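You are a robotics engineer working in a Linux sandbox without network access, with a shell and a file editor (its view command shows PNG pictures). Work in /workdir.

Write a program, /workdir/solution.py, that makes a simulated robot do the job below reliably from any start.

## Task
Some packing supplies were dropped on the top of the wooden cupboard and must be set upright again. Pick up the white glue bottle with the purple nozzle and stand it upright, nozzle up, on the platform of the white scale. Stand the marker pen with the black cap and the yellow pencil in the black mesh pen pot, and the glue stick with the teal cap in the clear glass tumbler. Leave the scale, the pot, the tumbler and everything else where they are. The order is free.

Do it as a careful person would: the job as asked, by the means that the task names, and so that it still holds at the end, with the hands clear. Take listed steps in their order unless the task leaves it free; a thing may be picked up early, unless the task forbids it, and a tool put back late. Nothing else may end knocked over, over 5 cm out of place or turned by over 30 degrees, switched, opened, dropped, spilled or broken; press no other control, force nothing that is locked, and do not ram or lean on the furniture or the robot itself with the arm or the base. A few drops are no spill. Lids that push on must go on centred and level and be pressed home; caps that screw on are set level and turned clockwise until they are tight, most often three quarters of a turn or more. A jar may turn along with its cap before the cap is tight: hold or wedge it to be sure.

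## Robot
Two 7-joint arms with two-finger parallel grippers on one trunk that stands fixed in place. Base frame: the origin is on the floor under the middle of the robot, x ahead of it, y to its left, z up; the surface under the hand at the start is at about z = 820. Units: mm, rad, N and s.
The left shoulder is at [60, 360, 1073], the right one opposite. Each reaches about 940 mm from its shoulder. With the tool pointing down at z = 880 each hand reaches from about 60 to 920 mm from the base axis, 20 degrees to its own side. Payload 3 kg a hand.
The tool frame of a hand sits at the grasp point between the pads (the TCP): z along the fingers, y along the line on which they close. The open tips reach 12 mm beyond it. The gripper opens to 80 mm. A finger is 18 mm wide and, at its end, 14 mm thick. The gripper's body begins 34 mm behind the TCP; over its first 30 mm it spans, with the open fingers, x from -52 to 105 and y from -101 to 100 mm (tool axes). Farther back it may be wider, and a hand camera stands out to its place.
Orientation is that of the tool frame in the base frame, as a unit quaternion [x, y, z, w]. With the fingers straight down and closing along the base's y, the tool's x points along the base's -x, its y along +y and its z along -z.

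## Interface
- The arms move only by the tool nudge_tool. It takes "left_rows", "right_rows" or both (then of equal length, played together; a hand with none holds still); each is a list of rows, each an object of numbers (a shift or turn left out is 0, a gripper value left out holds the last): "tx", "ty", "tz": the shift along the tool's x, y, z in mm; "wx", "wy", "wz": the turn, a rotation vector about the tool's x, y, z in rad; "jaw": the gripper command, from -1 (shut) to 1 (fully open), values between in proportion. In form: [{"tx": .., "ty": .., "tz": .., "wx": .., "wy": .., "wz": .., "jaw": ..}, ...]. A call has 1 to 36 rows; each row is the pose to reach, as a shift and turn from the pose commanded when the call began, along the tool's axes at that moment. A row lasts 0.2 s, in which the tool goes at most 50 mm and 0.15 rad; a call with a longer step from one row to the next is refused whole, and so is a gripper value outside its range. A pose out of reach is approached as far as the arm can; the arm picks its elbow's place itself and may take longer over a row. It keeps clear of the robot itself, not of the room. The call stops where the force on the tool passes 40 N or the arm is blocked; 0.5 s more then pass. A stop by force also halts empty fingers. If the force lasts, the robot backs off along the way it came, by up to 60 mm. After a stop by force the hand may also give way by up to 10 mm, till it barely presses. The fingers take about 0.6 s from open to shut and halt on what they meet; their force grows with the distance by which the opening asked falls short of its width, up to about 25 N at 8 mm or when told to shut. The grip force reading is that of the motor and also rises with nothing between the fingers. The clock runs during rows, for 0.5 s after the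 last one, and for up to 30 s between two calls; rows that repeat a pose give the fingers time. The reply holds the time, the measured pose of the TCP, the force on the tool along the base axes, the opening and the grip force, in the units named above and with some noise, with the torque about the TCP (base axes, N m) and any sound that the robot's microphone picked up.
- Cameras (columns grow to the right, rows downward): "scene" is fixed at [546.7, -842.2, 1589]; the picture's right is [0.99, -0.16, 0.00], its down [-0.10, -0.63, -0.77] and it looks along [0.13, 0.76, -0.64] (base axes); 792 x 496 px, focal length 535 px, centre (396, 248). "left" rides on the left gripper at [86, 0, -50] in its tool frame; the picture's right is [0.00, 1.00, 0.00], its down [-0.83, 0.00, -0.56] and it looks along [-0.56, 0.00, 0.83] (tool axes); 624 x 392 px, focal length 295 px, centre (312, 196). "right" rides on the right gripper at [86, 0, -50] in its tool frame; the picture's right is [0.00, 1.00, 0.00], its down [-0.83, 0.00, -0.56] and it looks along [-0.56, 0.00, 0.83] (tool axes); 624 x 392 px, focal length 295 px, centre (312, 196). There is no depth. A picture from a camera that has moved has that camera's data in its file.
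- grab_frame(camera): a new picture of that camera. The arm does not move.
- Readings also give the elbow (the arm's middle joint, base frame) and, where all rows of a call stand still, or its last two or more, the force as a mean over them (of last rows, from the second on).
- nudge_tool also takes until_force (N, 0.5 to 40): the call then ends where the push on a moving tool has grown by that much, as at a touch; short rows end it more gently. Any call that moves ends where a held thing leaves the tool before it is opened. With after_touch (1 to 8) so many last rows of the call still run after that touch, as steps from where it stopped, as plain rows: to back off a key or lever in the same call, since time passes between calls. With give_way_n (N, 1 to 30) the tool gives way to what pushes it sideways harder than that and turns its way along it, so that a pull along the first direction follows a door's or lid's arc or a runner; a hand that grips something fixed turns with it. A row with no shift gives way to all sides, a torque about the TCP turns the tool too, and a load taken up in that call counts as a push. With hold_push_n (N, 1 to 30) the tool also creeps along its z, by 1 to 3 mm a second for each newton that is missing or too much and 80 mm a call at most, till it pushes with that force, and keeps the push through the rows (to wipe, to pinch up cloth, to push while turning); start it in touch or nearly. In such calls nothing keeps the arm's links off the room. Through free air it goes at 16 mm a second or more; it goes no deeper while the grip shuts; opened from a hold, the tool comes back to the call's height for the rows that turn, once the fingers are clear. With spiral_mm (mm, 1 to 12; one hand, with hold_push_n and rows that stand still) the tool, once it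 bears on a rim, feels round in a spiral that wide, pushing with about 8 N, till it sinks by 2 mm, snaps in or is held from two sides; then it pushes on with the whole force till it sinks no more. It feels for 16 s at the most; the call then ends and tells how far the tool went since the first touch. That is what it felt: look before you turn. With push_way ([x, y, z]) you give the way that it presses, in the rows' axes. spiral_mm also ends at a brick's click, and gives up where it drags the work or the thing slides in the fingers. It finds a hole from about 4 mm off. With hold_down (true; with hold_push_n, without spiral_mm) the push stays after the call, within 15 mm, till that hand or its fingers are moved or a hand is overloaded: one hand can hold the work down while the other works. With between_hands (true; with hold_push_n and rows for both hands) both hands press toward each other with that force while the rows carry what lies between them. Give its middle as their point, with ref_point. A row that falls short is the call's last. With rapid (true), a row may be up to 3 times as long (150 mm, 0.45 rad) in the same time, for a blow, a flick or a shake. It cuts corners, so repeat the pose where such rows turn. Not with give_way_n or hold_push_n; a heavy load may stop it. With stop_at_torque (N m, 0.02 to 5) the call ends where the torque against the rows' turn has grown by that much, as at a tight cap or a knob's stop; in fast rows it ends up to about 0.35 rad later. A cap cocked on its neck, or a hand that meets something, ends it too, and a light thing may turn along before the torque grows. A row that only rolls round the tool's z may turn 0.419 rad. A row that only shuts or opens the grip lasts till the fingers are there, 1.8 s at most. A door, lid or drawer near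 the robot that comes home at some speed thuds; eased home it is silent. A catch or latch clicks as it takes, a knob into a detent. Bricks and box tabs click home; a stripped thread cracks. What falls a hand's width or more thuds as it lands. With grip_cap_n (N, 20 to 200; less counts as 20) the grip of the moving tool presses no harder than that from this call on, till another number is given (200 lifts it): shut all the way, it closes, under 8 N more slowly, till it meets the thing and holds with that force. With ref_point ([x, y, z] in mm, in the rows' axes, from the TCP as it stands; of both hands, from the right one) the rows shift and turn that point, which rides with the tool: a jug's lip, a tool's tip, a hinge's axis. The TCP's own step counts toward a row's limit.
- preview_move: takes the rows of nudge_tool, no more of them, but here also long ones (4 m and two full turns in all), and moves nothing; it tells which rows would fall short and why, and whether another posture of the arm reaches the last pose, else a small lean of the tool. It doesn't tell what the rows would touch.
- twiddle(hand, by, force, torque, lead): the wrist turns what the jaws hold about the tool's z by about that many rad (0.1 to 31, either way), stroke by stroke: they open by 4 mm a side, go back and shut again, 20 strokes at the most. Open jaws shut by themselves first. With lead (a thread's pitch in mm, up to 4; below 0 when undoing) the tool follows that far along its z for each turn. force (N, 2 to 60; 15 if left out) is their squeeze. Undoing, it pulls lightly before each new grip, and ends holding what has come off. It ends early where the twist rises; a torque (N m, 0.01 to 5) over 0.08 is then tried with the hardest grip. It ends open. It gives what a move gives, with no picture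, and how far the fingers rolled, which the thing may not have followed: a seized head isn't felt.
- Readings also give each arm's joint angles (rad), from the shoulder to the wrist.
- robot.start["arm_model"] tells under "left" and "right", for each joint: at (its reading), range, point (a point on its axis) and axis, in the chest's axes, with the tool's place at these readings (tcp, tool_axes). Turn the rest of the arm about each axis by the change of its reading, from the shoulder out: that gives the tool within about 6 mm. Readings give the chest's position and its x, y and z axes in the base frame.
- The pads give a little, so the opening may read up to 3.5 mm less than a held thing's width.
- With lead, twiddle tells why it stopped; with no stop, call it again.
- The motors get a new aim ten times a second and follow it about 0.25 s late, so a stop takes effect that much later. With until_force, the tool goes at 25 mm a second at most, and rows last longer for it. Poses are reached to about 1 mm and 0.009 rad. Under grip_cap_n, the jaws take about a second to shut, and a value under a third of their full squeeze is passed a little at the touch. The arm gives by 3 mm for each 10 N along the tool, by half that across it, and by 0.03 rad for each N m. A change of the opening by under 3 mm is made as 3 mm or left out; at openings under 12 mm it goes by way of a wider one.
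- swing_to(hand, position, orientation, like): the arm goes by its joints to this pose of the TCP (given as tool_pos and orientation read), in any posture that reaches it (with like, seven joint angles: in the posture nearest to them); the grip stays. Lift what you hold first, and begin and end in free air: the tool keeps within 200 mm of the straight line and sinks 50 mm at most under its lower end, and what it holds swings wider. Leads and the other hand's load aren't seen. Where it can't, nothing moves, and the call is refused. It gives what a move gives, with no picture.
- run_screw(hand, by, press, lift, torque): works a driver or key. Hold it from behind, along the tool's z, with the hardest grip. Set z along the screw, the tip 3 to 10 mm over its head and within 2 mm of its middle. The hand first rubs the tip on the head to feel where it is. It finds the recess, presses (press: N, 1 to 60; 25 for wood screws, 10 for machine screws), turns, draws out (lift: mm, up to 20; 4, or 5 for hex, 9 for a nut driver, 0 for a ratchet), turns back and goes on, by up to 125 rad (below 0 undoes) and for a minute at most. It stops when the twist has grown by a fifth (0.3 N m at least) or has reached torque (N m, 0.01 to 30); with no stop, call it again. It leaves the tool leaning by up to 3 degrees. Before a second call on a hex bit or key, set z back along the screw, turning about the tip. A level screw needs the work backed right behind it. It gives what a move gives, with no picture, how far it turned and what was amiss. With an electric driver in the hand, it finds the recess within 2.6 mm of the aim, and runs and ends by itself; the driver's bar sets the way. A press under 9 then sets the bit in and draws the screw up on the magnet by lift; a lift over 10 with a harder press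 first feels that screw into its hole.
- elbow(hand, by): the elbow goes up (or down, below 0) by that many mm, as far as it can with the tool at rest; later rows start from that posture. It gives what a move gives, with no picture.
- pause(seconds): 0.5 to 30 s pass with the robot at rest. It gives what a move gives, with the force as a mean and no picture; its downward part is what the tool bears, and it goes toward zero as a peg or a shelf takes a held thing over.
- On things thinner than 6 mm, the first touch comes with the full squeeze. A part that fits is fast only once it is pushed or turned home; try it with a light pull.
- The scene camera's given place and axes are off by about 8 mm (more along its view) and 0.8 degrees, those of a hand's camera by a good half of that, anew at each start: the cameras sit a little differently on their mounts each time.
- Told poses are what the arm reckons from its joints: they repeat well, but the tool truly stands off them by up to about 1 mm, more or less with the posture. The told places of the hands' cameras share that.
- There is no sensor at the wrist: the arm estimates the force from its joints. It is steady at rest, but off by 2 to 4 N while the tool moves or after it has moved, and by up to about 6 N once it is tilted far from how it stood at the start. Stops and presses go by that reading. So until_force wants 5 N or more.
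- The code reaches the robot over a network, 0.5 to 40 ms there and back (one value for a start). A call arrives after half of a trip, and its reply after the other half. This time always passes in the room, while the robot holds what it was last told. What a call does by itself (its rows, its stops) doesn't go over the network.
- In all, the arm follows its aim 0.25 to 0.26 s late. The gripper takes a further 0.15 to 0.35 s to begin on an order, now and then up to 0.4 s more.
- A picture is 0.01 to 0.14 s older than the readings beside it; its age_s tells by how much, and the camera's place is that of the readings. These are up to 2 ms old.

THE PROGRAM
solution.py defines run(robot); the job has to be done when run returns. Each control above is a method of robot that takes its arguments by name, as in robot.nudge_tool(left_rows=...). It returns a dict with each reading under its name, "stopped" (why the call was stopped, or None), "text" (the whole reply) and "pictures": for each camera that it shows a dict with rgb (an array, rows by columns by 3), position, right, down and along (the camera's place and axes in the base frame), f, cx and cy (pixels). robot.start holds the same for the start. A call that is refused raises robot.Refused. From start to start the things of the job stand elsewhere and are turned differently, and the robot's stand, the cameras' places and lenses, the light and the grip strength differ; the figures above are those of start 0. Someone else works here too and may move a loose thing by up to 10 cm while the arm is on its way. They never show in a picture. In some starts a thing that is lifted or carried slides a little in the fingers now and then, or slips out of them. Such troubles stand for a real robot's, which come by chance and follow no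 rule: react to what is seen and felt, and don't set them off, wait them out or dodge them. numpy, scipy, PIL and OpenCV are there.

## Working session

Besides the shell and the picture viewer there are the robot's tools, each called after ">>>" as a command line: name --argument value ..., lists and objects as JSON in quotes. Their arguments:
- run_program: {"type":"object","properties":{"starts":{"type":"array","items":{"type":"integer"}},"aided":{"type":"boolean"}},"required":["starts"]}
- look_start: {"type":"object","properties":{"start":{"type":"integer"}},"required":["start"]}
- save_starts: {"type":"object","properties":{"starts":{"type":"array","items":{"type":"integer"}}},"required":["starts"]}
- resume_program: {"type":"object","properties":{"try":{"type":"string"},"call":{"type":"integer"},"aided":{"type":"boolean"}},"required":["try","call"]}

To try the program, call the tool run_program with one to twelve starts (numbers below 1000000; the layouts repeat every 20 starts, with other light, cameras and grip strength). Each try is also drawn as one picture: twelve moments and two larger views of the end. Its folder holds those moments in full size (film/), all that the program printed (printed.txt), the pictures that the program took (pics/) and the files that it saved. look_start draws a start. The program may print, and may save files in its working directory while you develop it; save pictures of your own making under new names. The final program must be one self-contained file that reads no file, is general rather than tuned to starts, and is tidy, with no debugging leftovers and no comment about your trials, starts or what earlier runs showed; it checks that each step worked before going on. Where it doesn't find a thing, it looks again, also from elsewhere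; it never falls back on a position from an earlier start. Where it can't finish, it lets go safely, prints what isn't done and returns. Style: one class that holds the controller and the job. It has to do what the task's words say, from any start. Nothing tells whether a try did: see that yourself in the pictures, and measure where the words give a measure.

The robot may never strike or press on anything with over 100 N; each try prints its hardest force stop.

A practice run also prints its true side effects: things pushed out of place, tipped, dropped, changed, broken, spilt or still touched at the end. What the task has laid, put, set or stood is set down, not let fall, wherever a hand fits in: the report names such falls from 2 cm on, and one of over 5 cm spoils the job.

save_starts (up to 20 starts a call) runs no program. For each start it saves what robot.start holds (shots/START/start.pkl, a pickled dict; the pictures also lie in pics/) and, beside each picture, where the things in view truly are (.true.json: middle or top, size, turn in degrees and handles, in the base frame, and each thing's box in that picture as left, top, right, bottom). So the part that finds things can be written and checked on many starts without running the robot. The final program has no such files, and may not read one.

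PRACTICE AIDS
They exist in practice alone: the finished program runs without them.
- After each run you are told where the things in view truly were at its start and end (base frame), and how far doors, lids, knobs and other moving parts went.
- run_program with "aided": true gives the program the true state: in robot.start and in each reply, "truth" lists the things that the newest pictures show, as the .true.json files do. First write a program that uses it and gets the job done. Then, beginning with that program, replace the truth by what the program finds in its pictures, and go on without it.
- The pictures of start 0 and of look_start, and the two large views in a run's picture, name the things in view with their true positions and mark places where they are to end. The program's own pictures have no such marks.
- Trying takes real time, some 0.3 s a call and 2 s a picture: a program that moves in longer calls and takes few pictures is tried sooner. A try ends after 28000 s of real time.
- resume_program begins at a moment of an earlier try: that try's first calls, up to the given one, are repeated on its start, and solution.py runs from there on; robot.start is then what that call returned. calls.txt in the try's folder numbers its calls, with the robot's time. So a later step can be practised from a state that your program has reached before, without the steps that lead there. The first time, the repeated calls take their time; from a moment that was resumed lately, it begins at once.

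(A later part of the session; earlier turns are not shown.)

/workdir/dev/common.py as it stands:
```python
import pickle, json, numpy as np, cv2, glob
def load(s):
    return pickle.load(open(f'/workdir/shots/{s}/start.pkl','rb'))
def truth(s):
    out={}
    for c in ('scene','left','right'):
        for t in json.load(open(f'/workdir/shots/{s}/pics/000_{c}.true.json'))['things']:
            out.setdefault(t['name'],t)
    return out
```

View /workdir/view/scene0.png

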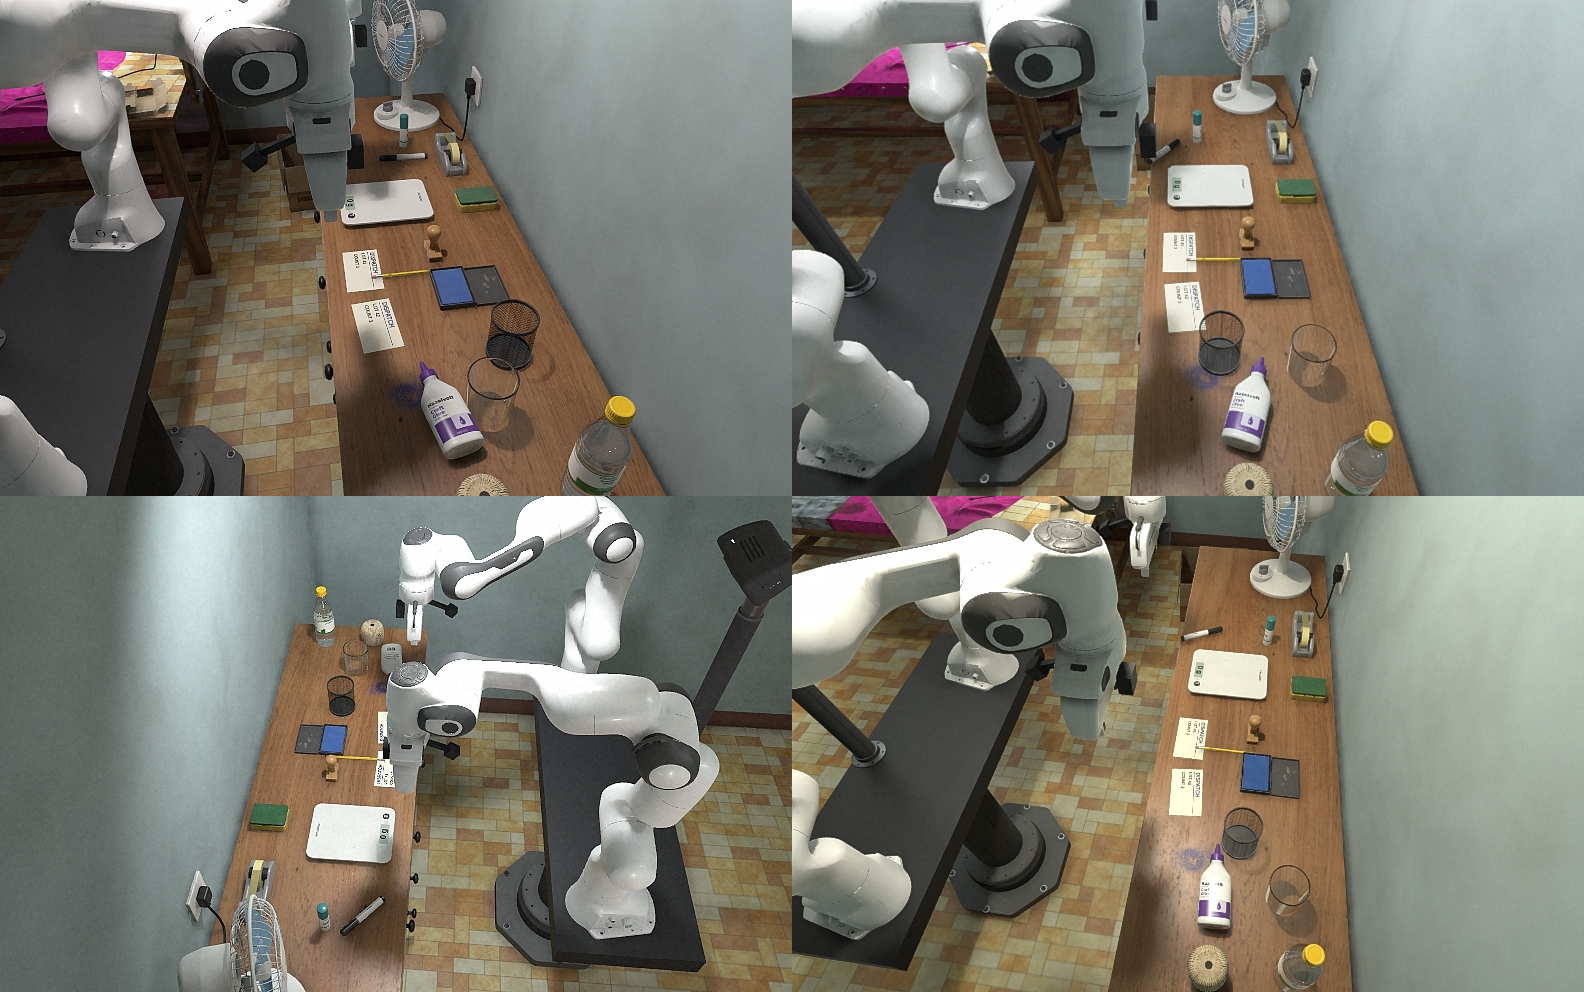

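View /workdir/view/scene1.png

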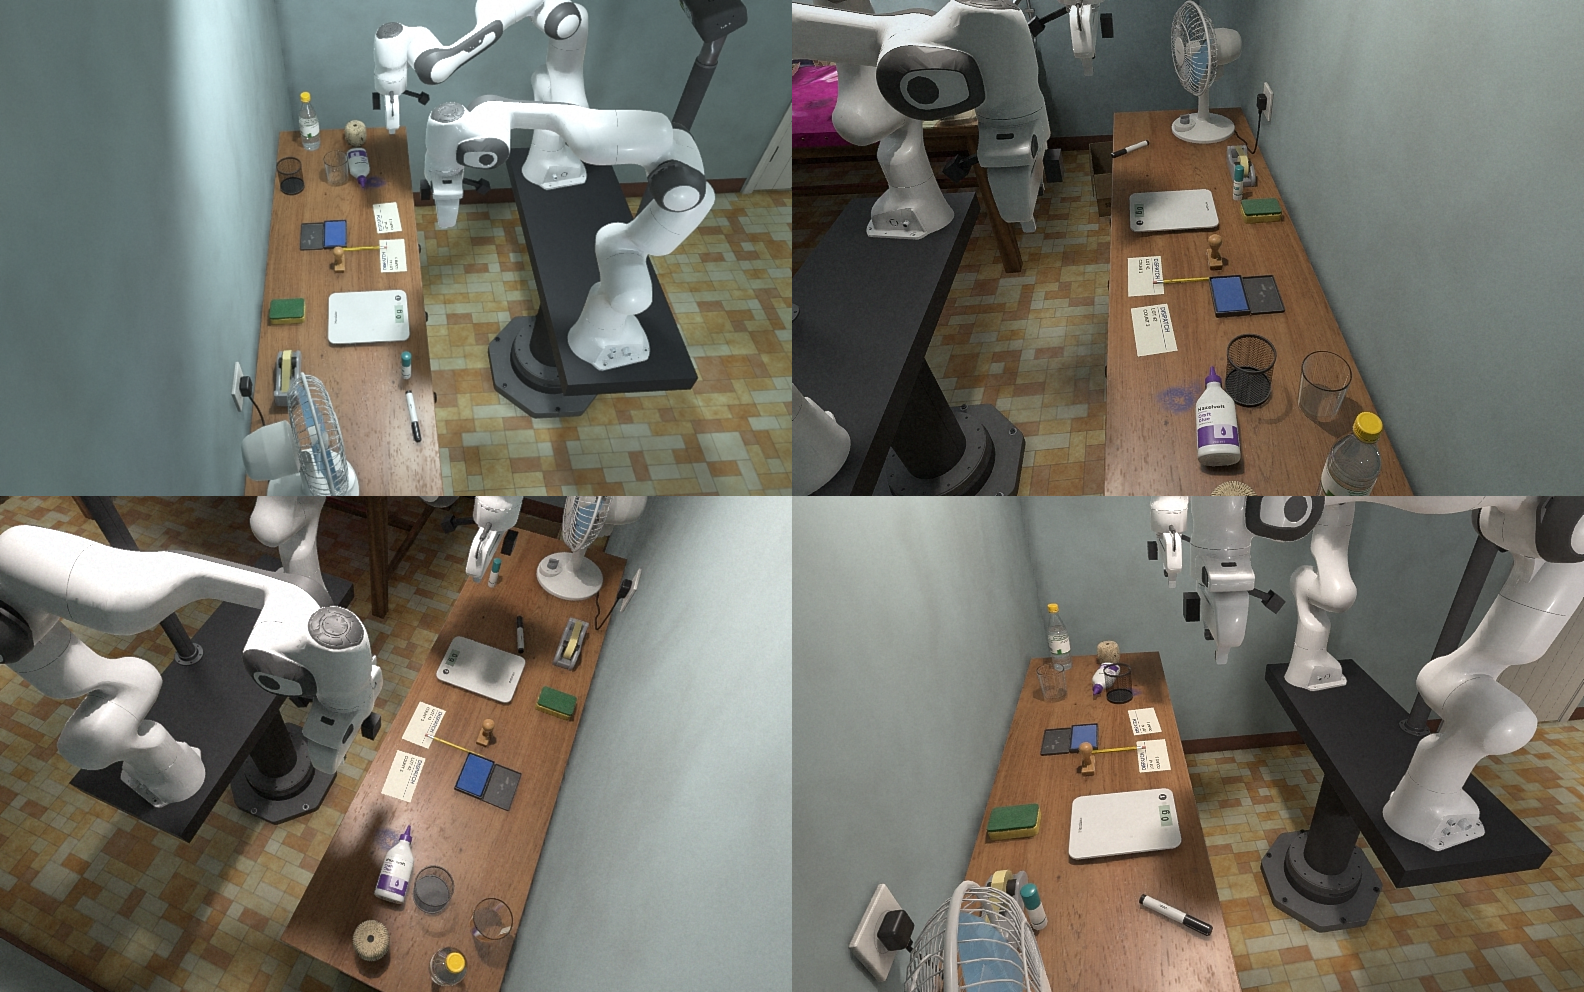

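View /workdir/view/scene2.png

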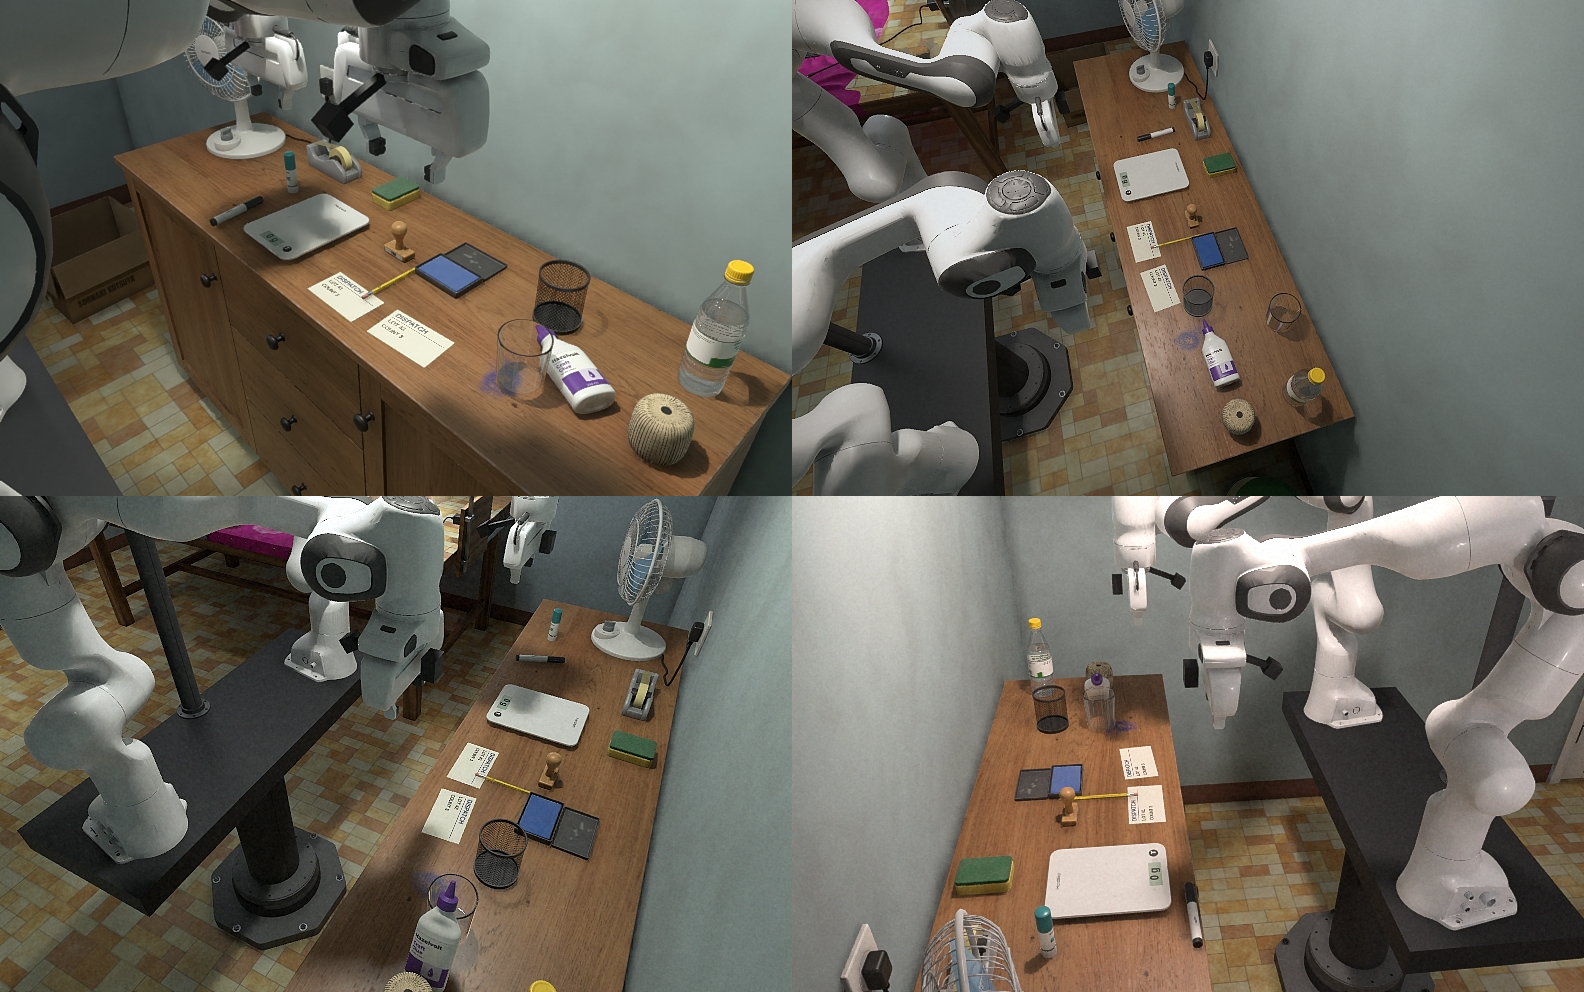

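View /workdir/view/scene3.png

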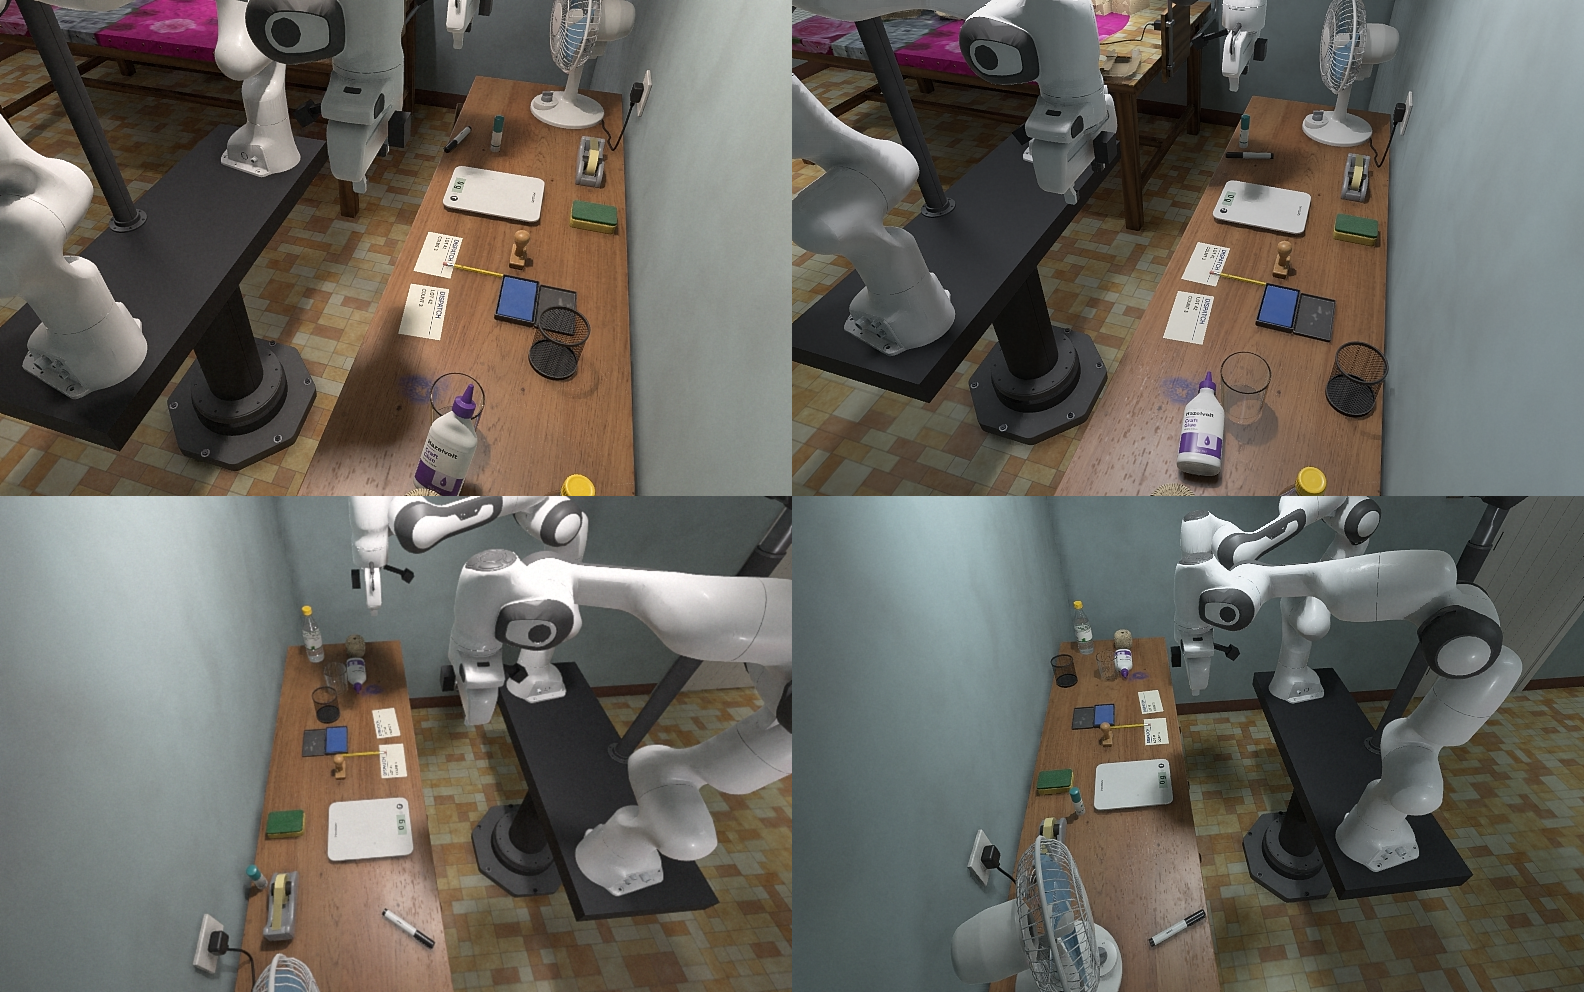

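View /workdir/view/scene4.png

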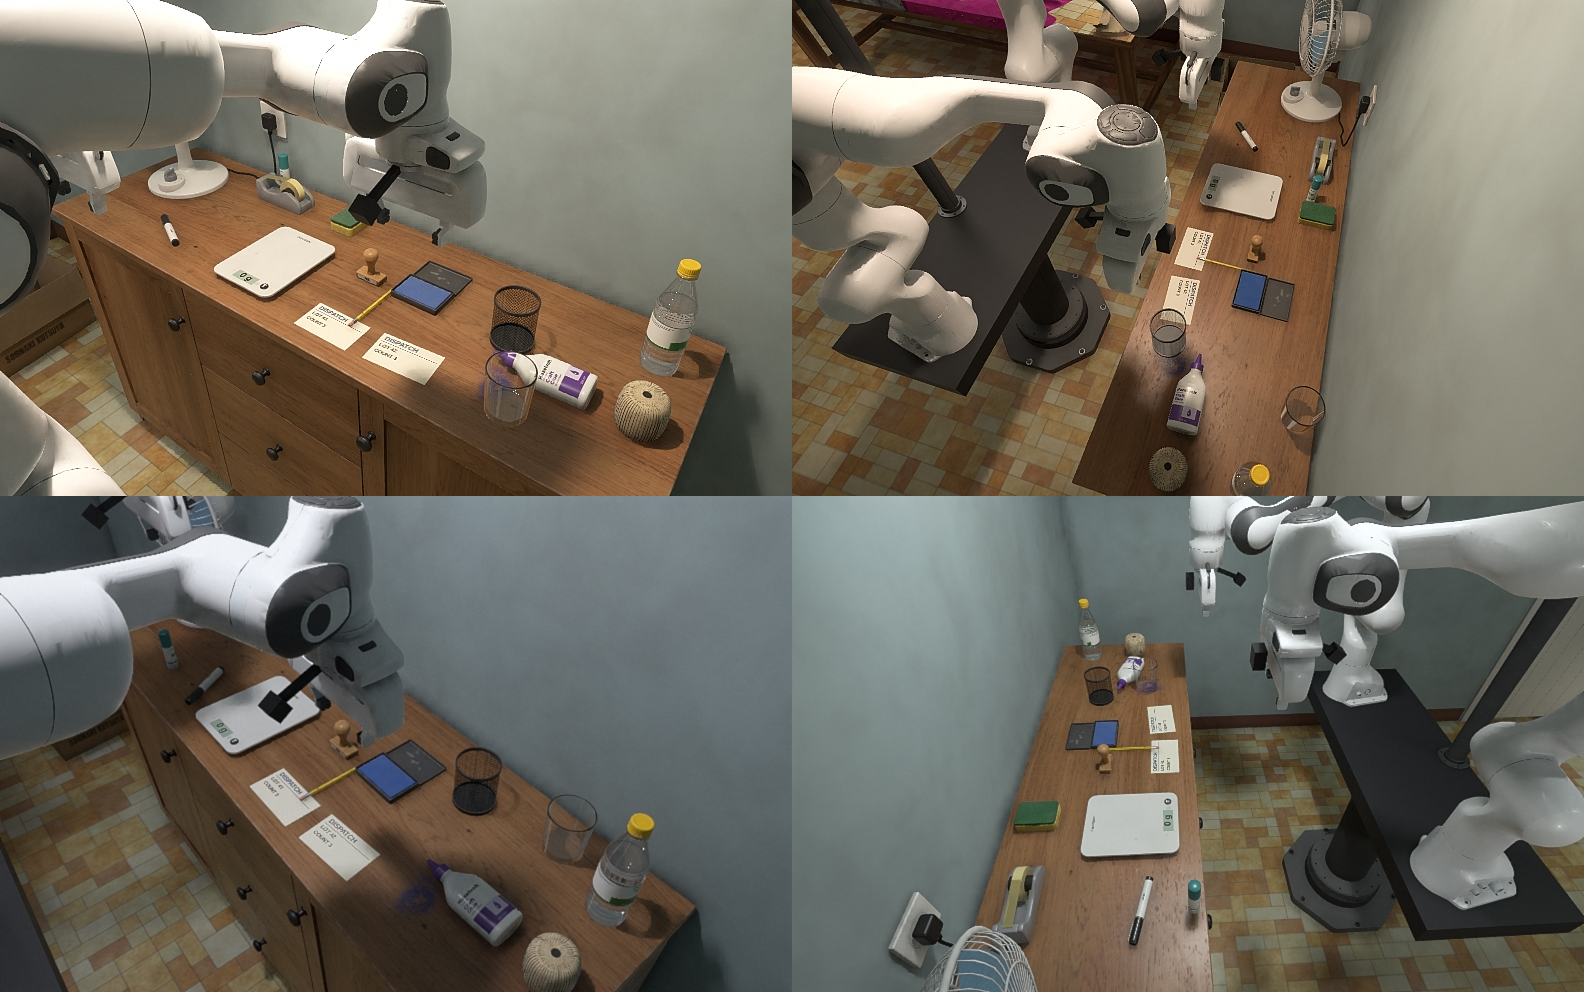

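```bash
cd /workdir/dev; python3 -c "
from common import *
def up(im,s): 
    im=im.copy();cv2.putText(im,str(s),(5,385),0,0.8,(255,255,0),2);return im
ims=[up(load(s)['pictures']['right']['rgb'],s) for s in (0,2,10,11,12,16)]
im=np.vstack([np.hstack(ims[i:i+2]) for i in (0,2,4)])
cv2.imwrite('../view/a.png',im[...,::-1])
ims=[up(load(s)['pictures']['left']['rgb'],s) for s in (4,5,7,9,14,17)]
im=np.vstack([np.hstack(ims[i:i+2]) for i in (0,2,4)])
cv2.imwrite('../view/b.png',im[...,::-1])
for s in range(20):
    for c in ('scene','left','right'):
        for t in json.load(open(f'/workdir/shots/{s}/pics/000_{c}.true.json'))['things']:
            if t['name'] in ('lid','ball of twine','water bottle') or 'fan' in t['name']: print(s,c,t)
" | head -20
```

```text
4 scene {'name': 'lid', 'centre': [876.0, -460.0, 1030.0], 'size': [32.0, 32.0, 13.0], 'yaw': 0.0, 'tilt': 0, 'foot_top_z': [1023.0, 1036.0], 'box': [300, 92, 310, 101]}
4 scene {'name': 'ball of twine', 'centre': [719.0, -474.0, 855.0], 'size': [73.0, 73.0, 70.0], 'yaw': 0.0, 'tilt': 0, 'foot_top_z': [820.0, 890.0], 'box': [345, 120, 366, 147]}
4 left {'name': 'lid', 'centre': [876.0, -460.0, 1030.0], 'size': [32.0, 32.0, 13.0], 'yaw': 0.0, 'tilt': 0, 'foot_top_z': [1023.0, 1036.0]}
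4 left {'name': 'ball of twine', 'centre': [719.0, -474.0, 855.0], 'size': [73.0, 73.0, 70.0], 'yaw': 0.0, 'tilt': 0, 'foot_top_z': [820.0, 890.0]}
4 right {'name': 'lid', 'centre': [876.0, -460.0, 1030.0], 'size': [32.0, 32.0, 13.0], 'yaw': 0.0, 'tilt': 0, 'foot_top_z': [1023.0, 1036.0], 'box': [32, 357, 60, 377]}
4 right {'name': 'ball of twine', 'centre': [719.0, -474.0, 855.0], 'size': [73.0, 73.0, 70.0], 'yaw': 0.0, 'tilt': 0, 'foot_top_z': [820.0, 890.0], 'box': [31, 140, 118, 208]}
6 scene {'name': 'lid', 'centre': [876.0, -510.0, 1030.0], 'size': [32.0, 32.0, 13.0], 'yaw': 0.0, 'tilt': 0, 'foot_top_z': [1023.0, 1036.0], 'box': [446, 457, 465, 477]}
6 scene {'name': 'ball of twine', 'centre': [719.0, -524.0, 855.0], 'size': [73.0, 73.0, 70.0], 'yaw': 0.0, 'tilt': 0, 'foot_top_z': [820.0, 890.0], 'box': [353, 424, 390, 465]}
6 left {'name': 'lid', 'centre': [876.0, -510.0, 1030.0], 'size': [32.0, 32.0, 13.0], 'yaw': 0.0, 'tilt': 0, 'foot_top_z': [1023.0, 1036.0]}
6 left {'name': 'ball of twine', 'centre': [719.0, -524.0, 855.0], 'size': [73.0, 73.0, 70.0], 'yaw': 0.0, 'tilt': 0, 'foot_top_z': [820.0, 890.0]}
6 right {'name': 'lid', 'centre': [876.0, -510.0, 1030.0], 'size': [32.0, 32.0, 13.0], 'yaw': 0.0, 'tilt': 0, 'foot_top_z': [1023.0, 1036.0]}
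6 right {'name': 'ball of twine', 'centre': [719.0, -524.0, 855.0], 'size': [73.0, 73.0, 70.0], 'yaw': 0.0, 'tilt': 0, 'foot_top_z': [820.0, 890.0], 'box': [81, 170, 154, 233]}
10 scene {'name': 'lid', 'centre': [876.0, -460.0, 1030.0], 'size': [32.0, 32.0, 13.0], 'yaw': 0.0, 'tilt': 0, 'foot_top_z': [1023.0, 1036.0], 'box': [528, 484, 556, 496]}
10 left {'name': 'lid', 'centre': [876.0, -460.0, 1030.0], 'size': [32.0, 32.0, 13.0], 'yaw': 0.0, 'tilt': 0, 'foot_top_z': [1023.0, 1036.0]}
10 right {'name': 'lid', 'centre': [876.0, -460.0, 1030.0], 'size': [32.0, 32.0, 13.0], 'yaw': 0.0, 'tilt': 0, 'foot_top_z': [1023.0, 1036.0]}
11 scene {'name': 'lid', 'centre': [876.0, -410.0, 1030.0], 'size': [32.0, 32.0, 13.0], 'yaw': 0.0, 'tilt': 0, 'foot_top_z': [1023.0, 1036.0], 'box': [236, 122, 249, 131]}
11 scene {'name': 'ball of twine', 'centre': [719.0, -424.0, 855.0], 'size': [73.0, 73.0, 70.0], 'yaw': 0.0, 'tilt': 0, 'foot_top_z': [820.0, 890.0], 'box': [294, 165, 321, 192]}
11 scene {'name': 'water bottle', 'centre': [876.0, -410.0, 926.0], 'size': [64.0, 64.0, 213.0], 'yaw': 0.0, 'tilt': 0, 'foot_top_z': [820.0, 1033.0], 'box': [234, 129, 263, 201]}
11 left {'name': 'lid', 'centre': [876.0, -410.0, 1030.0], 'size': [32.0, 32.0, 13.0], 'yaw': 0.0, 'tilt': 0, 'foot_top_z': [1023.0, 1036.0]}
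11 left {'name': 'ball of twine', 'centre': [719.0, -424.0, 855.0], 'size': [73.0, 73.0, 70.0], 'yaw': 0.0, 'tilt': 0, 'foot_top_z': [820.0, 890.0]}
```

View /workdir/view/a.png

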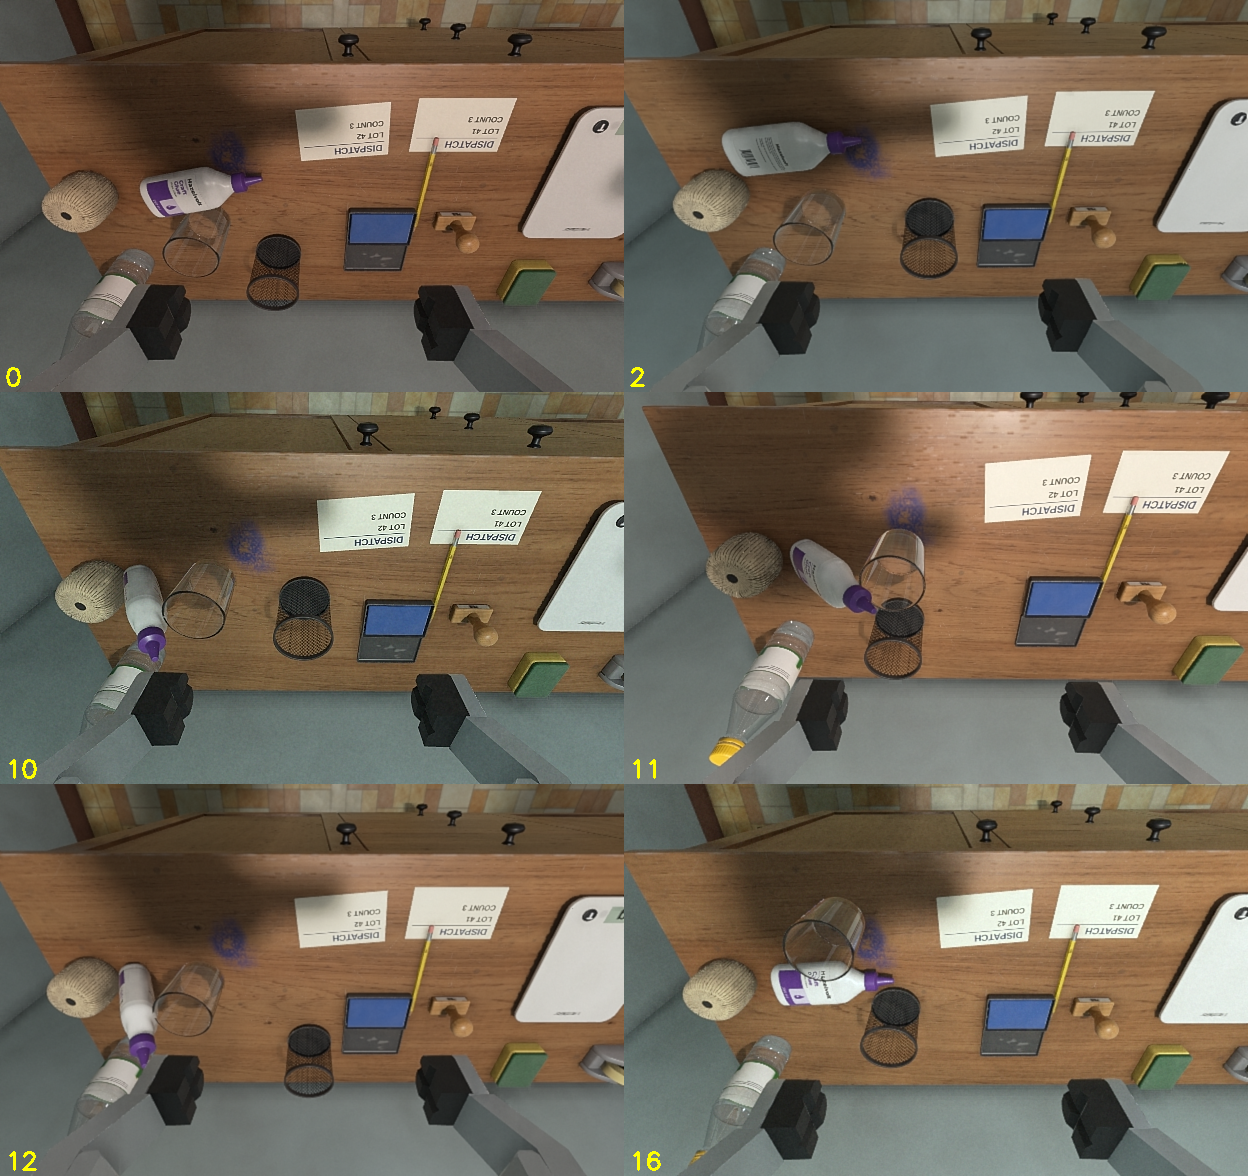

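View /workdir/view/b.png

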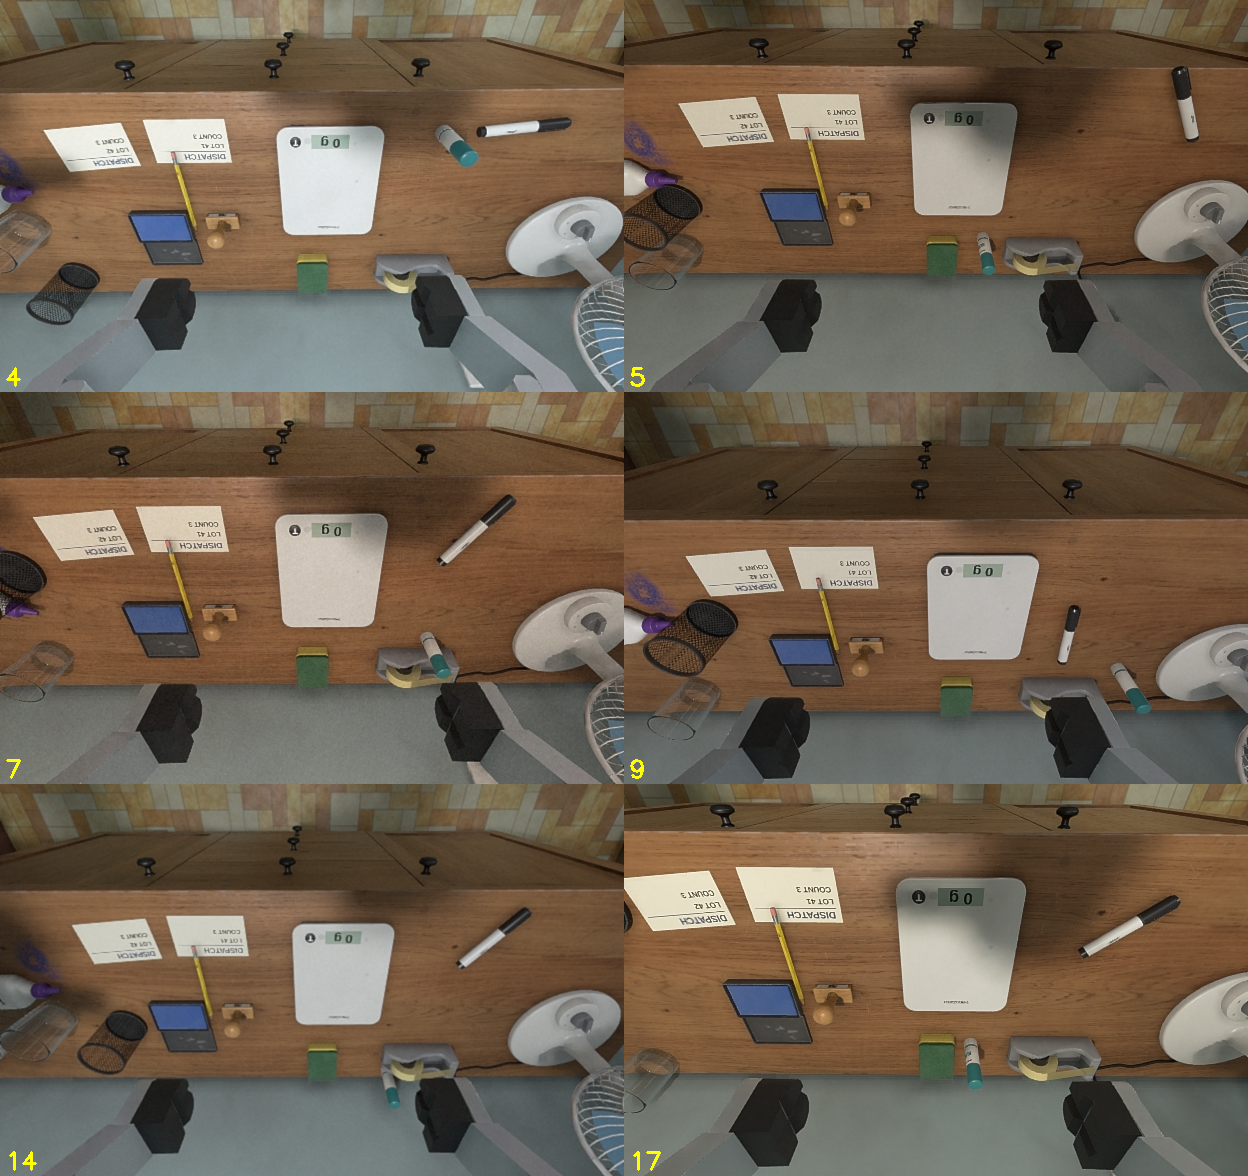

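```bash
cd /workdir; cat > solution.py <<'E'
import numpy as np, time, os, sys
def run(robot):
    print(os.getcwd(), os.path.exists('/workdir/dev/common.py'), os.cpu_count(), __file__)
    print(robot.start.keys())
    print([t['name'] for t in robot.start['truth']] if isinstance(robot.start.get('truth'),list) else robot.start.get('truth'))
    t=time.time()
    r=robot.nudge_tool(left_rows=[{'tz':-10*i} for i in range(1,4)])
    print(time.time()-t, r.keys(), list(r['pictures'])); print(r['text'])
    t=time.time()
    r=robot.grab_frame(camera='left')
    print(time.time()-t, r.keys(), list(r['pictures'])); print(r['text'])
    print({k:v for k,v in r['pictures']['left'].items() if k!='rgb'})
    t=time.time()
    r=robot.preview_move(right_rows=[{'tx':-200,'tz':200},{'tx':-400,'tz':250}])
    print(time.time()-t, r); 
    r=robot.preview_move(right_rows=[{'wz':1.5},{'wz':3.0}])
    print(r['text'])
    r=robot.preview_move(right_rows=[{'wz':-1.5},{'wz':-3.0}])
    print(r['text'])
    r=robot.preview_move(right_rows=[{'ty':200},{'ty':450}])
    print(r['text'])
    t=time.time()
    r=robot.nudge_tool(right_rows=[{'wz':0.14*i} for i in range(1,23)])
    print(time.time()-t); print(r['text'])
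    r=robot.pause(seconds=0.5); print(r['text'])
    print(r.get('truth'))
E
```

```text
(no output)
```

>>> run_program --starts '[0]' --aided true

```text
start 0: the program ran to its end; ended at 9 s after 8 calls; force stops 0; side effects: none; picture: runs/002_start0/film.png
truly, at the start (base frame, mm): craft glue bottle middle [706.0, -343.0, 841.0], turned 11.0 degrees; kitchen scale pan top [714.0, 250.0, 838.0], turned -90.0 degrees; glue stick middle [795.0, 545.0, 868.0], turned 78.0 degrees; tumbler middle [779.0, -358.0, 866.0], turned -104.0 degrees; pencil middle [717.0, -10.0, 824.0], turned 0.0 degrees; pen pot middle [852.0, -245.0, 869.0], turned 160.0 degrees; marker pen middle [780.0, 466.0, 829.0], turned 178.0 degrees; kitchen scale tare button middle [610.0, 195.0, 839.0], slid to -0.0 (shut 0.0, open 2.0); kitchen scale middle [696.0, 250.0, 829.0], turned -90.0 degrees; dispatch card middle [626.0, -140.0, 821.0], turned -85.0 degrees; dispatch card middle [616.0, 20.0, 821.0], turned -90.0 degrees; rubber stamp middle [776.0, 50.0, 859.0], turned -90.0 degrees; ink pad middle [826.0, -70.0, 828.0], turned -90.0 degrees; sponge middle [920.0, 220.0, 836.0]; tape dispenser middle [906.0, 430.0, 856.0], turned -90.0 degrees
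truly, at the end (base frame, mm): craft glue bottle middle [706.0, -343.0, 841.0], turned 11.0 degrees; kitchen scale pan top [714.0, 250.0, 838.0], turned -90.0 degrees; glue stick middle [795.0, 545.0, 868.0], turned 78.0 degrees; tumbler middle [779.0, -358.0, 866.0], turned -104.0 degrees; pencil middle [717.0, -10.0, 824.0], turned 0.0 degrees; pen pot middle [852.0, -245.0, 869.0], turned 160.0 degrees; marker pen middle [780.0, 466.0, 829.0], turned 178.0 degrees; dispatch card middle [626.0, -140.0, 821.0], turned -85.0 degrees; kitchen scale tare button middle [610.0, 195.0, 839.0], slid to -0.0 (shut 0.0, open 2.0); kitchen scale middle [696.0, 250.0, 829.0], turned -90.0 degrees; dispatch card middle [616.0, 20.0, 821.0], turned -90.0 degrees; ink pad middle [826.0, -70.0, 828.0], turned -90.0 degrees; rubber stamp middle [776.0, 50.0, 859.0], turned -90.0 degrees
truly, parts that move: kitchen scale tare button slides from 0 (shut) to 2 (open) mm: -0 at the start, -0 to -0 on the way, -0 at the end
ft_wrist_torque: [0.07, 0.11, 0.02]
left_width: 80.0
left_grip_force: 0.0
left_joint angles: [0.03, -0.007, 0.08, 1.782, 0.0, 1.368, 0.11]
left_elbow: [140.0, 351.0, 1390.0]
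right_tool_pos: [556.5, -186.0, 1159.4]
right_orientation: [0.967, 0.255, 0.003, 0.0]
right_contact_force: [-0.6, -0.3, -0.3]
right_mean force: [-0.68, -0.23, -0.2]
right_wrist_torque: [0.13, 0.05, 0.15]
right_width: 80.0
right_grip_force: 0.0
right_joint angles: [-1.894, -1.723, 0.766, 1.84, 1.513, 2.381, 2.075]
right_elbow: [216.0, -72.9, 1084.1]
chest position: [0.0, 0.1, 1072.9]
chest axes: [[1.0, 0.0, 0.0], [0.0, 1.0, 0.0], [0.0, 0.0, 1.0]]
[{'name': 'craft glue bottle', 'centre': [706.0, -343.0, 841.0], 'size': [66.0, 42.0, 175.0], 'yaw': 11.0, 'tilt': 90, 'foot_top_z': [818.0, 863.0]}, {'name': 'kitchen scale pan', 'top': [714.0, 250.0, 838.0], 'size': [146.0, 140.0], 'yaw': -90.0}, {'name': 'glue stick', 'centre': [795.0, 545.0, 868.0], 'size': [25.0, 24.0, 97.0], 'yaw': 78.0, 'tilt': 0, 'foot_top_z': [820.0, 917.0]}, {'name': 'tumbler', 'centre': [779.0, -358.0, 866.0], 'size': [80.0, 78.0, 92.0], 'yaw': -104.0, 'tilt': 0, 'foot_top_z': [820.0, 912.0]}, {'name': 'pencil', 'centre': [717.0, -10.0, 824.0], 'size': [172.0, 8.0, 8.0], 'yaw': 0.0, 'tilt': 1, 'foot_top_z': [820.0, 829.0]}, {'name': 'pen pot', 'centre': [852.0, -245.0, 869.0], 'size': [80.0, 80.0, 98.0], 'yaw': 160.0, 'tilt': 0, 'foot_top_z': [820.0, 918.0]}, {'name': 'marker pen', 'centre': [780.0, 466.0, 829.0], 'size': [135.0, 20.0, 18.0], 'yaw': 178.0, 'tilt': 0, 'foot_top_z': [820.0, 838.0]}, {'name': 'dispatch card', 'centre': [626.0, -140.0, 821.0], 'size': [127.0, 76.0, 1.0], 'yaw': -85.0, 'tilt': 0, 'foot_top_z': [820.0, 821.0]}, {'name': 'kitchen scale tare button', 'centre': [610.0, 195.0, 839.0], 'handles': [[610.0, 195.0, 841.0]], 'moves': 'slides', 'axis': [0.0, 0.0, -1.0], 'now': -0.0, 'shut_open': [0.0, 2.0]}, {'name': 'kitchen scale', 'centre': [696.0, 250.0, 829.0], 'size': [170.0, 220.0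, 18.0], 'yaw': -90.0, 'tilt': 0, 'foot_top_z': [820.0, 838.0]}, {'name': 'dispatch card', 'centre': [616.0, 20.0, 821.0], 'size': [127.0, 76.0, 1.0], 'yaw': -90.0, 'tilt': 0, 'foot_top_z': [820.0, 821.0]}, {'name': 'ink pad', 'centre': [826.0, -70.0, 828.0], 'size': [110.0, 144.0, 16.0], 'yaw': -90.0, 'tilt': 0, 'foot_top_z': [820.0, 836.0]}, {'name': 'rubber stamp', 'centre': [776.0, 50.0, 859.0], 'size': [62.0, 32.0, 78.0], 'yaw': -90.0, 'tilt': 0, 'foot_top_z': [820.0, 898.0], 'handles': [[776.0, 50.0, 881.0]]}]
```

```bash
cd /workdir; ls -R runs | head -40; cat runs/002_start0/calls.txt; cut -c1-900 runs/002_start0/printed.txt | head -120
```

```text
runs:
002_start0

runs/002_start0:
calls.txt
film
film.png
pics
printed.txt
solution.py

runs/002_start0/film:
00_0s.png
01_0s.png
02_0s.png
03_8s.png
04_8s.png
05_8s.png
06_8s.png
07_8s.png
08_8s.png
09_9s.png
10_9s.png
11_9s.png

runs/002_start0/pics:
000_left.json
000_left.png
000_right.json
000_right.png
000_scene.json
000_scene.png
002_left.json
002_left.png
1 1.2 s nudge_tool
2 1.2 s grab_frame
3 1.2 s preview_move
4 1.3 s preview_move
5 1.3 s preview_move
6 1.3 s preview_move
7 7.6 s nudge_tool
8 8.6 s pause
/workdir/runs/002_start0 True 2 solution.py
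dict_keys(['stopped', 'text', 't', 'left_tool_pos', 'left_orientation', 'left_contact_force', 'left_wrist_torque', 'left_width', 'left_grip_force', 'left_joint angles', 'left_elbow', 'right_tool_pos', 'right_orientation', 'right_contact_force', 'right_wrist_torque', 'right_width', 'right_grip_force', 'right_joint angles', 'right_elbow', 'chest position', 'chest axes', 'truth', 'pictures', 'arm_model'])
['craft glue bottle', 'kitchen scale pan', 'glue stick', 'tumbler', 'pencil', 'pen pot', 'marker pen', 'kitchen scale tare button', 'kitchen scale', 'dispatch card', 'dispatch card', 'rubber stamp', 'ink pad', 'sponge', 'tape dispenser']
1.6412107944488525 dict_keys(['stopped', 'text', 't', 'left_tool_pos', 'left_orientation', 'left_contact_force', 'left_wrist_torque', 'left_width', 'left_grip_force', 'left_joint angles', 'left_elbow', 'right_tool_pos', 'right_orientation', 'right_contact_force', 'right_wrist_torque', 'right_width', 'right_grip_force', 'right_joint angles', 'right_elbow', "left joints allow a turn about the tool's z of", 'chest position', 'chest axes', 'truth', 'pictures']) []
t: 1.2
left_tool_pos: [617.7, 298.4, 1186.0]
left_orientation: [0.0, 1.0, 0.0, 0.0]
left_contact_force: [2.4, -0.4, 0.5]
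left_wrist_torque: [-0.02, 0.32, -0.01]
left_width: 80.0
left_grip_force: 0.0
left_joint angles: [0.03, -0.007, 0.08, 1.78, 0.0, 1.368, 0.11]
left_elbow: [140.0, 351.0, 1390.0]
right_tool_pos: [556.8, -185.9, 1158.9]
right_orientation: [0.0, 1.0, 0.0, 0.0]
right_contact_force: [0.1, 0.0, -0.1]
right_wrist_torque: [0.0, 0.01, 0.0]
right_width: 80.0
right_grip_force: 0.1
right_joint angles: [0.23, -0.112, 0.101, 1.972, 0.012, 1.281, 0.328]
right_elbow: [103.0, -341.1, 1395.8]
left joints allow a turn about the tool's z of: [3.665, -1.92]
chest position: [0.1, 0.1, 1072.9]
chest axes: [[1.0, 0.0, -0.0001], [0.0, 1.0, 0.0], [0.0001, 0.0, 1.0]]
0.5190465450286865 dict_keys(['stopped', 'text', 'taken', 'truth', 'pictures']) ['left']
taken
{'position': array([ 532.2,  299.3, 1236.7]), 'right': array([-1.3e-03,  1.0e+00, -5.0e-04]), 'down': array([0.8262, 0.0013, 0.5634]), 'along': array([ 5.634e-01,  3.000e-04, -8.262e-01]), 'f': 294.6, 'cx': 312.0, 'cy': 196.0, 'age_s': 0.047}
0.5404155254364014 {'stopped': None, 'text': 'right hand would fall short: row 2 (row 2: the arm is stretched; short by 115.0 mm and 0.0 rad; no clear posture reaches the last pose from here)', 'right hand would fall short': 'row 2 (row 2: the arm is stretched; short by 115.0 mm and 0.0 rad; no clear posture reaches the last pose from here)', 'truth': [{'name': 'craft glue bottle', 'centre': [706.0, -343.0, 841.0], 'size': [66.0, 42.0, 175.0], 'yaw': 11.0, 'tilt': 90, 'foot_top_z': [818.0, 863.0]}, {'name': 'kitchen scale pan', 'top': [714.0, 250.0, 838.0], 'size': [146.0, 140.0], 'yaw': -90.0}, {'name': 'glue stick', 'centre': [795.0, 545.0, 868.0], 'size': [25.0, 24.0, 97.0], 'yaw': 78.0, 'tilt': 0, 'foot_top_z': [820.0, 917.0]}, {'name': 'tumbler', 'centre': [779.0, -358.0, 866.0], 'size': [80.0, 78.0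, 92.0], 'yaw': -104.0, 'tilt': 0, 'foot_top_z': [820.0, 912.0]}, {'name': 'pencil', 
right hand would fall short: row 2 (row 2: joint 2, 7 at its end (1 is at the shoulder); short by 0.0 mm and 0.367 rad; another posture of the arm reaches the last pose)
every row is in reach
right hand would fall short: row 2 (row 2: the arm would meet the other arm; short by 129.0 mm and 0.0 rad; no clear posture reaches the last pose from here)
8.05108118057251
t: 7.6
left_tool_pos: [617.6, 298.5, 1186.0]
left_orientation: [0.0, 1.0, 0.0, 0.0]
left_contact_force: [0.0, -1.0, 0.9]
left_wrist_torque: [0.08, 0.05, 0.03]
left_width: 80.0
left_grip_force: 0.1
left_joint angles: [0.03, -0.007, 0.08, 1.782, 0.0, 1.368, 0.11]
left_elbow: [140.0, 351.0, 1390.0]
right_tool_pos: [556.9, -186.2, 1159.0]
right_orientation: [0.967, 0.254, 0.003, 0.001]
right_contact_force: [-0.7, -0.5, -0.2]
right_wrist_torque: [0.12, -0.01, 0.06]
right_width: 80.0
right_grip_force: 0.1
right_joint angles: [-1.894, -1.724, 0.766, 1.841, 1.513, 2.381, 2.077]
right_elbow: [216.0, -73.2, 1083.0]
right hand out of reach, approached as far as the arm can: row 20 (row 20: joint 2, 7 at its end (1 is at the shoulder); short by 0.0 mm and 0.175 rad)
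right joints allow a turn about the tool's z of: [0.0, -5.76]
chest position: [0.2, 0.1, 1072.9]
chest axes: [[1.0, 0.0001, -0.0001], [-0.0001, 1.0, 0.0], [0.0001, 0.0, 1.0]]
t: 8.6
left_tool_pos: [617.5, 298.5, 1186.1]
left_orientation: [0.0, 1.0, 0.0, 0.0]
left_contact_force: [0.7, -0.8, 1.1]
left_mean force: [0.64, -0.84, 1.09]
left_wrist_torque: [0.07, 0.11, 0.02]
left_width: 80.0
left_grip_force: 0.0
left_joint angles: [0.03, -0.007, 0.08, 1.782, 0.0, 1.368, 0.11]
left_elbow: [140.0, 351.0, 1390.0]
right_tool_pos: [556.5, -186.0, 1159.4]
right_orientation: [0.967, 0.255, 0.003, 0.0]
right_contact_force: [-0.6, -0.3, -0.3]
right_mean force: [-0.68, -0.23, -0.2]
right_wrist_torque: [0.13, 0.05, 0.15]
right_width: 80.0
right_grip_force: 0.0
right_joint angles: [-1.894, -1.723, 0.766, 1.84, 1.513, 2.381, 2.075]
right_elbow: [216.0, -72.9, 1084.1]
chest position: [0.0, 0.1, 1072.9]
chest axes: [[1.0, 0.0, 0.0], [0.0, 1.0, 0.0], [0.0, 0.0, 1.0]]
[{'name': 'craft glue bottle', 'centre': [706.0, -343.0, 841.0], 'size': [66.0, 42.0, 175.0], 'yaw': 11.0, 'tilt': 90, 'foot_top_z': [818.0, 863.0]}, {'name': 'kitchen scale pan', 'top': [714.0, 250.0, 838.0], 'size': [146.0, 140.0], 'yaw': -90.0}, {'name': 'glue stick', 'centre': [795.0, 545.0, 868.0], 'size': [25.0, 24.0, 97.0], 'yaw': 78.0, 'tilt': 0, 'foot_top_z': [820.0, 917.0]}, {'name': 'tumbler', 'centre': [779.0, -358.0, 866.0], 'size': [80.0, 78.0, 92.0], 'yaw': -104.0, 'tilt': 0, 'foot_top_z': [820.0, 912.0]}, {'name': 'pencil', 'centre': [717.0, -10.0, 824.0], 'size': [172.0, 8.0, 8.0], 'yaw': 0.0, 'tilt': 1, 'foot_top_z': [820.0, 829.0]}, {'name': 'pen pot', 'centre': [852.0, -245.0, 869.0], 'size': [80.0, 80.0, 98.0], 'yaw': 160.0, 'tilt': 0, 'foot_top_z': [820.0, 918.0]}, {'name': 'marker pen', 'centre': [780.0, 466.0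, 829.0], 'size': [135.0, 20.0, 18.0], 'yaw': 178.0, 'ti
```

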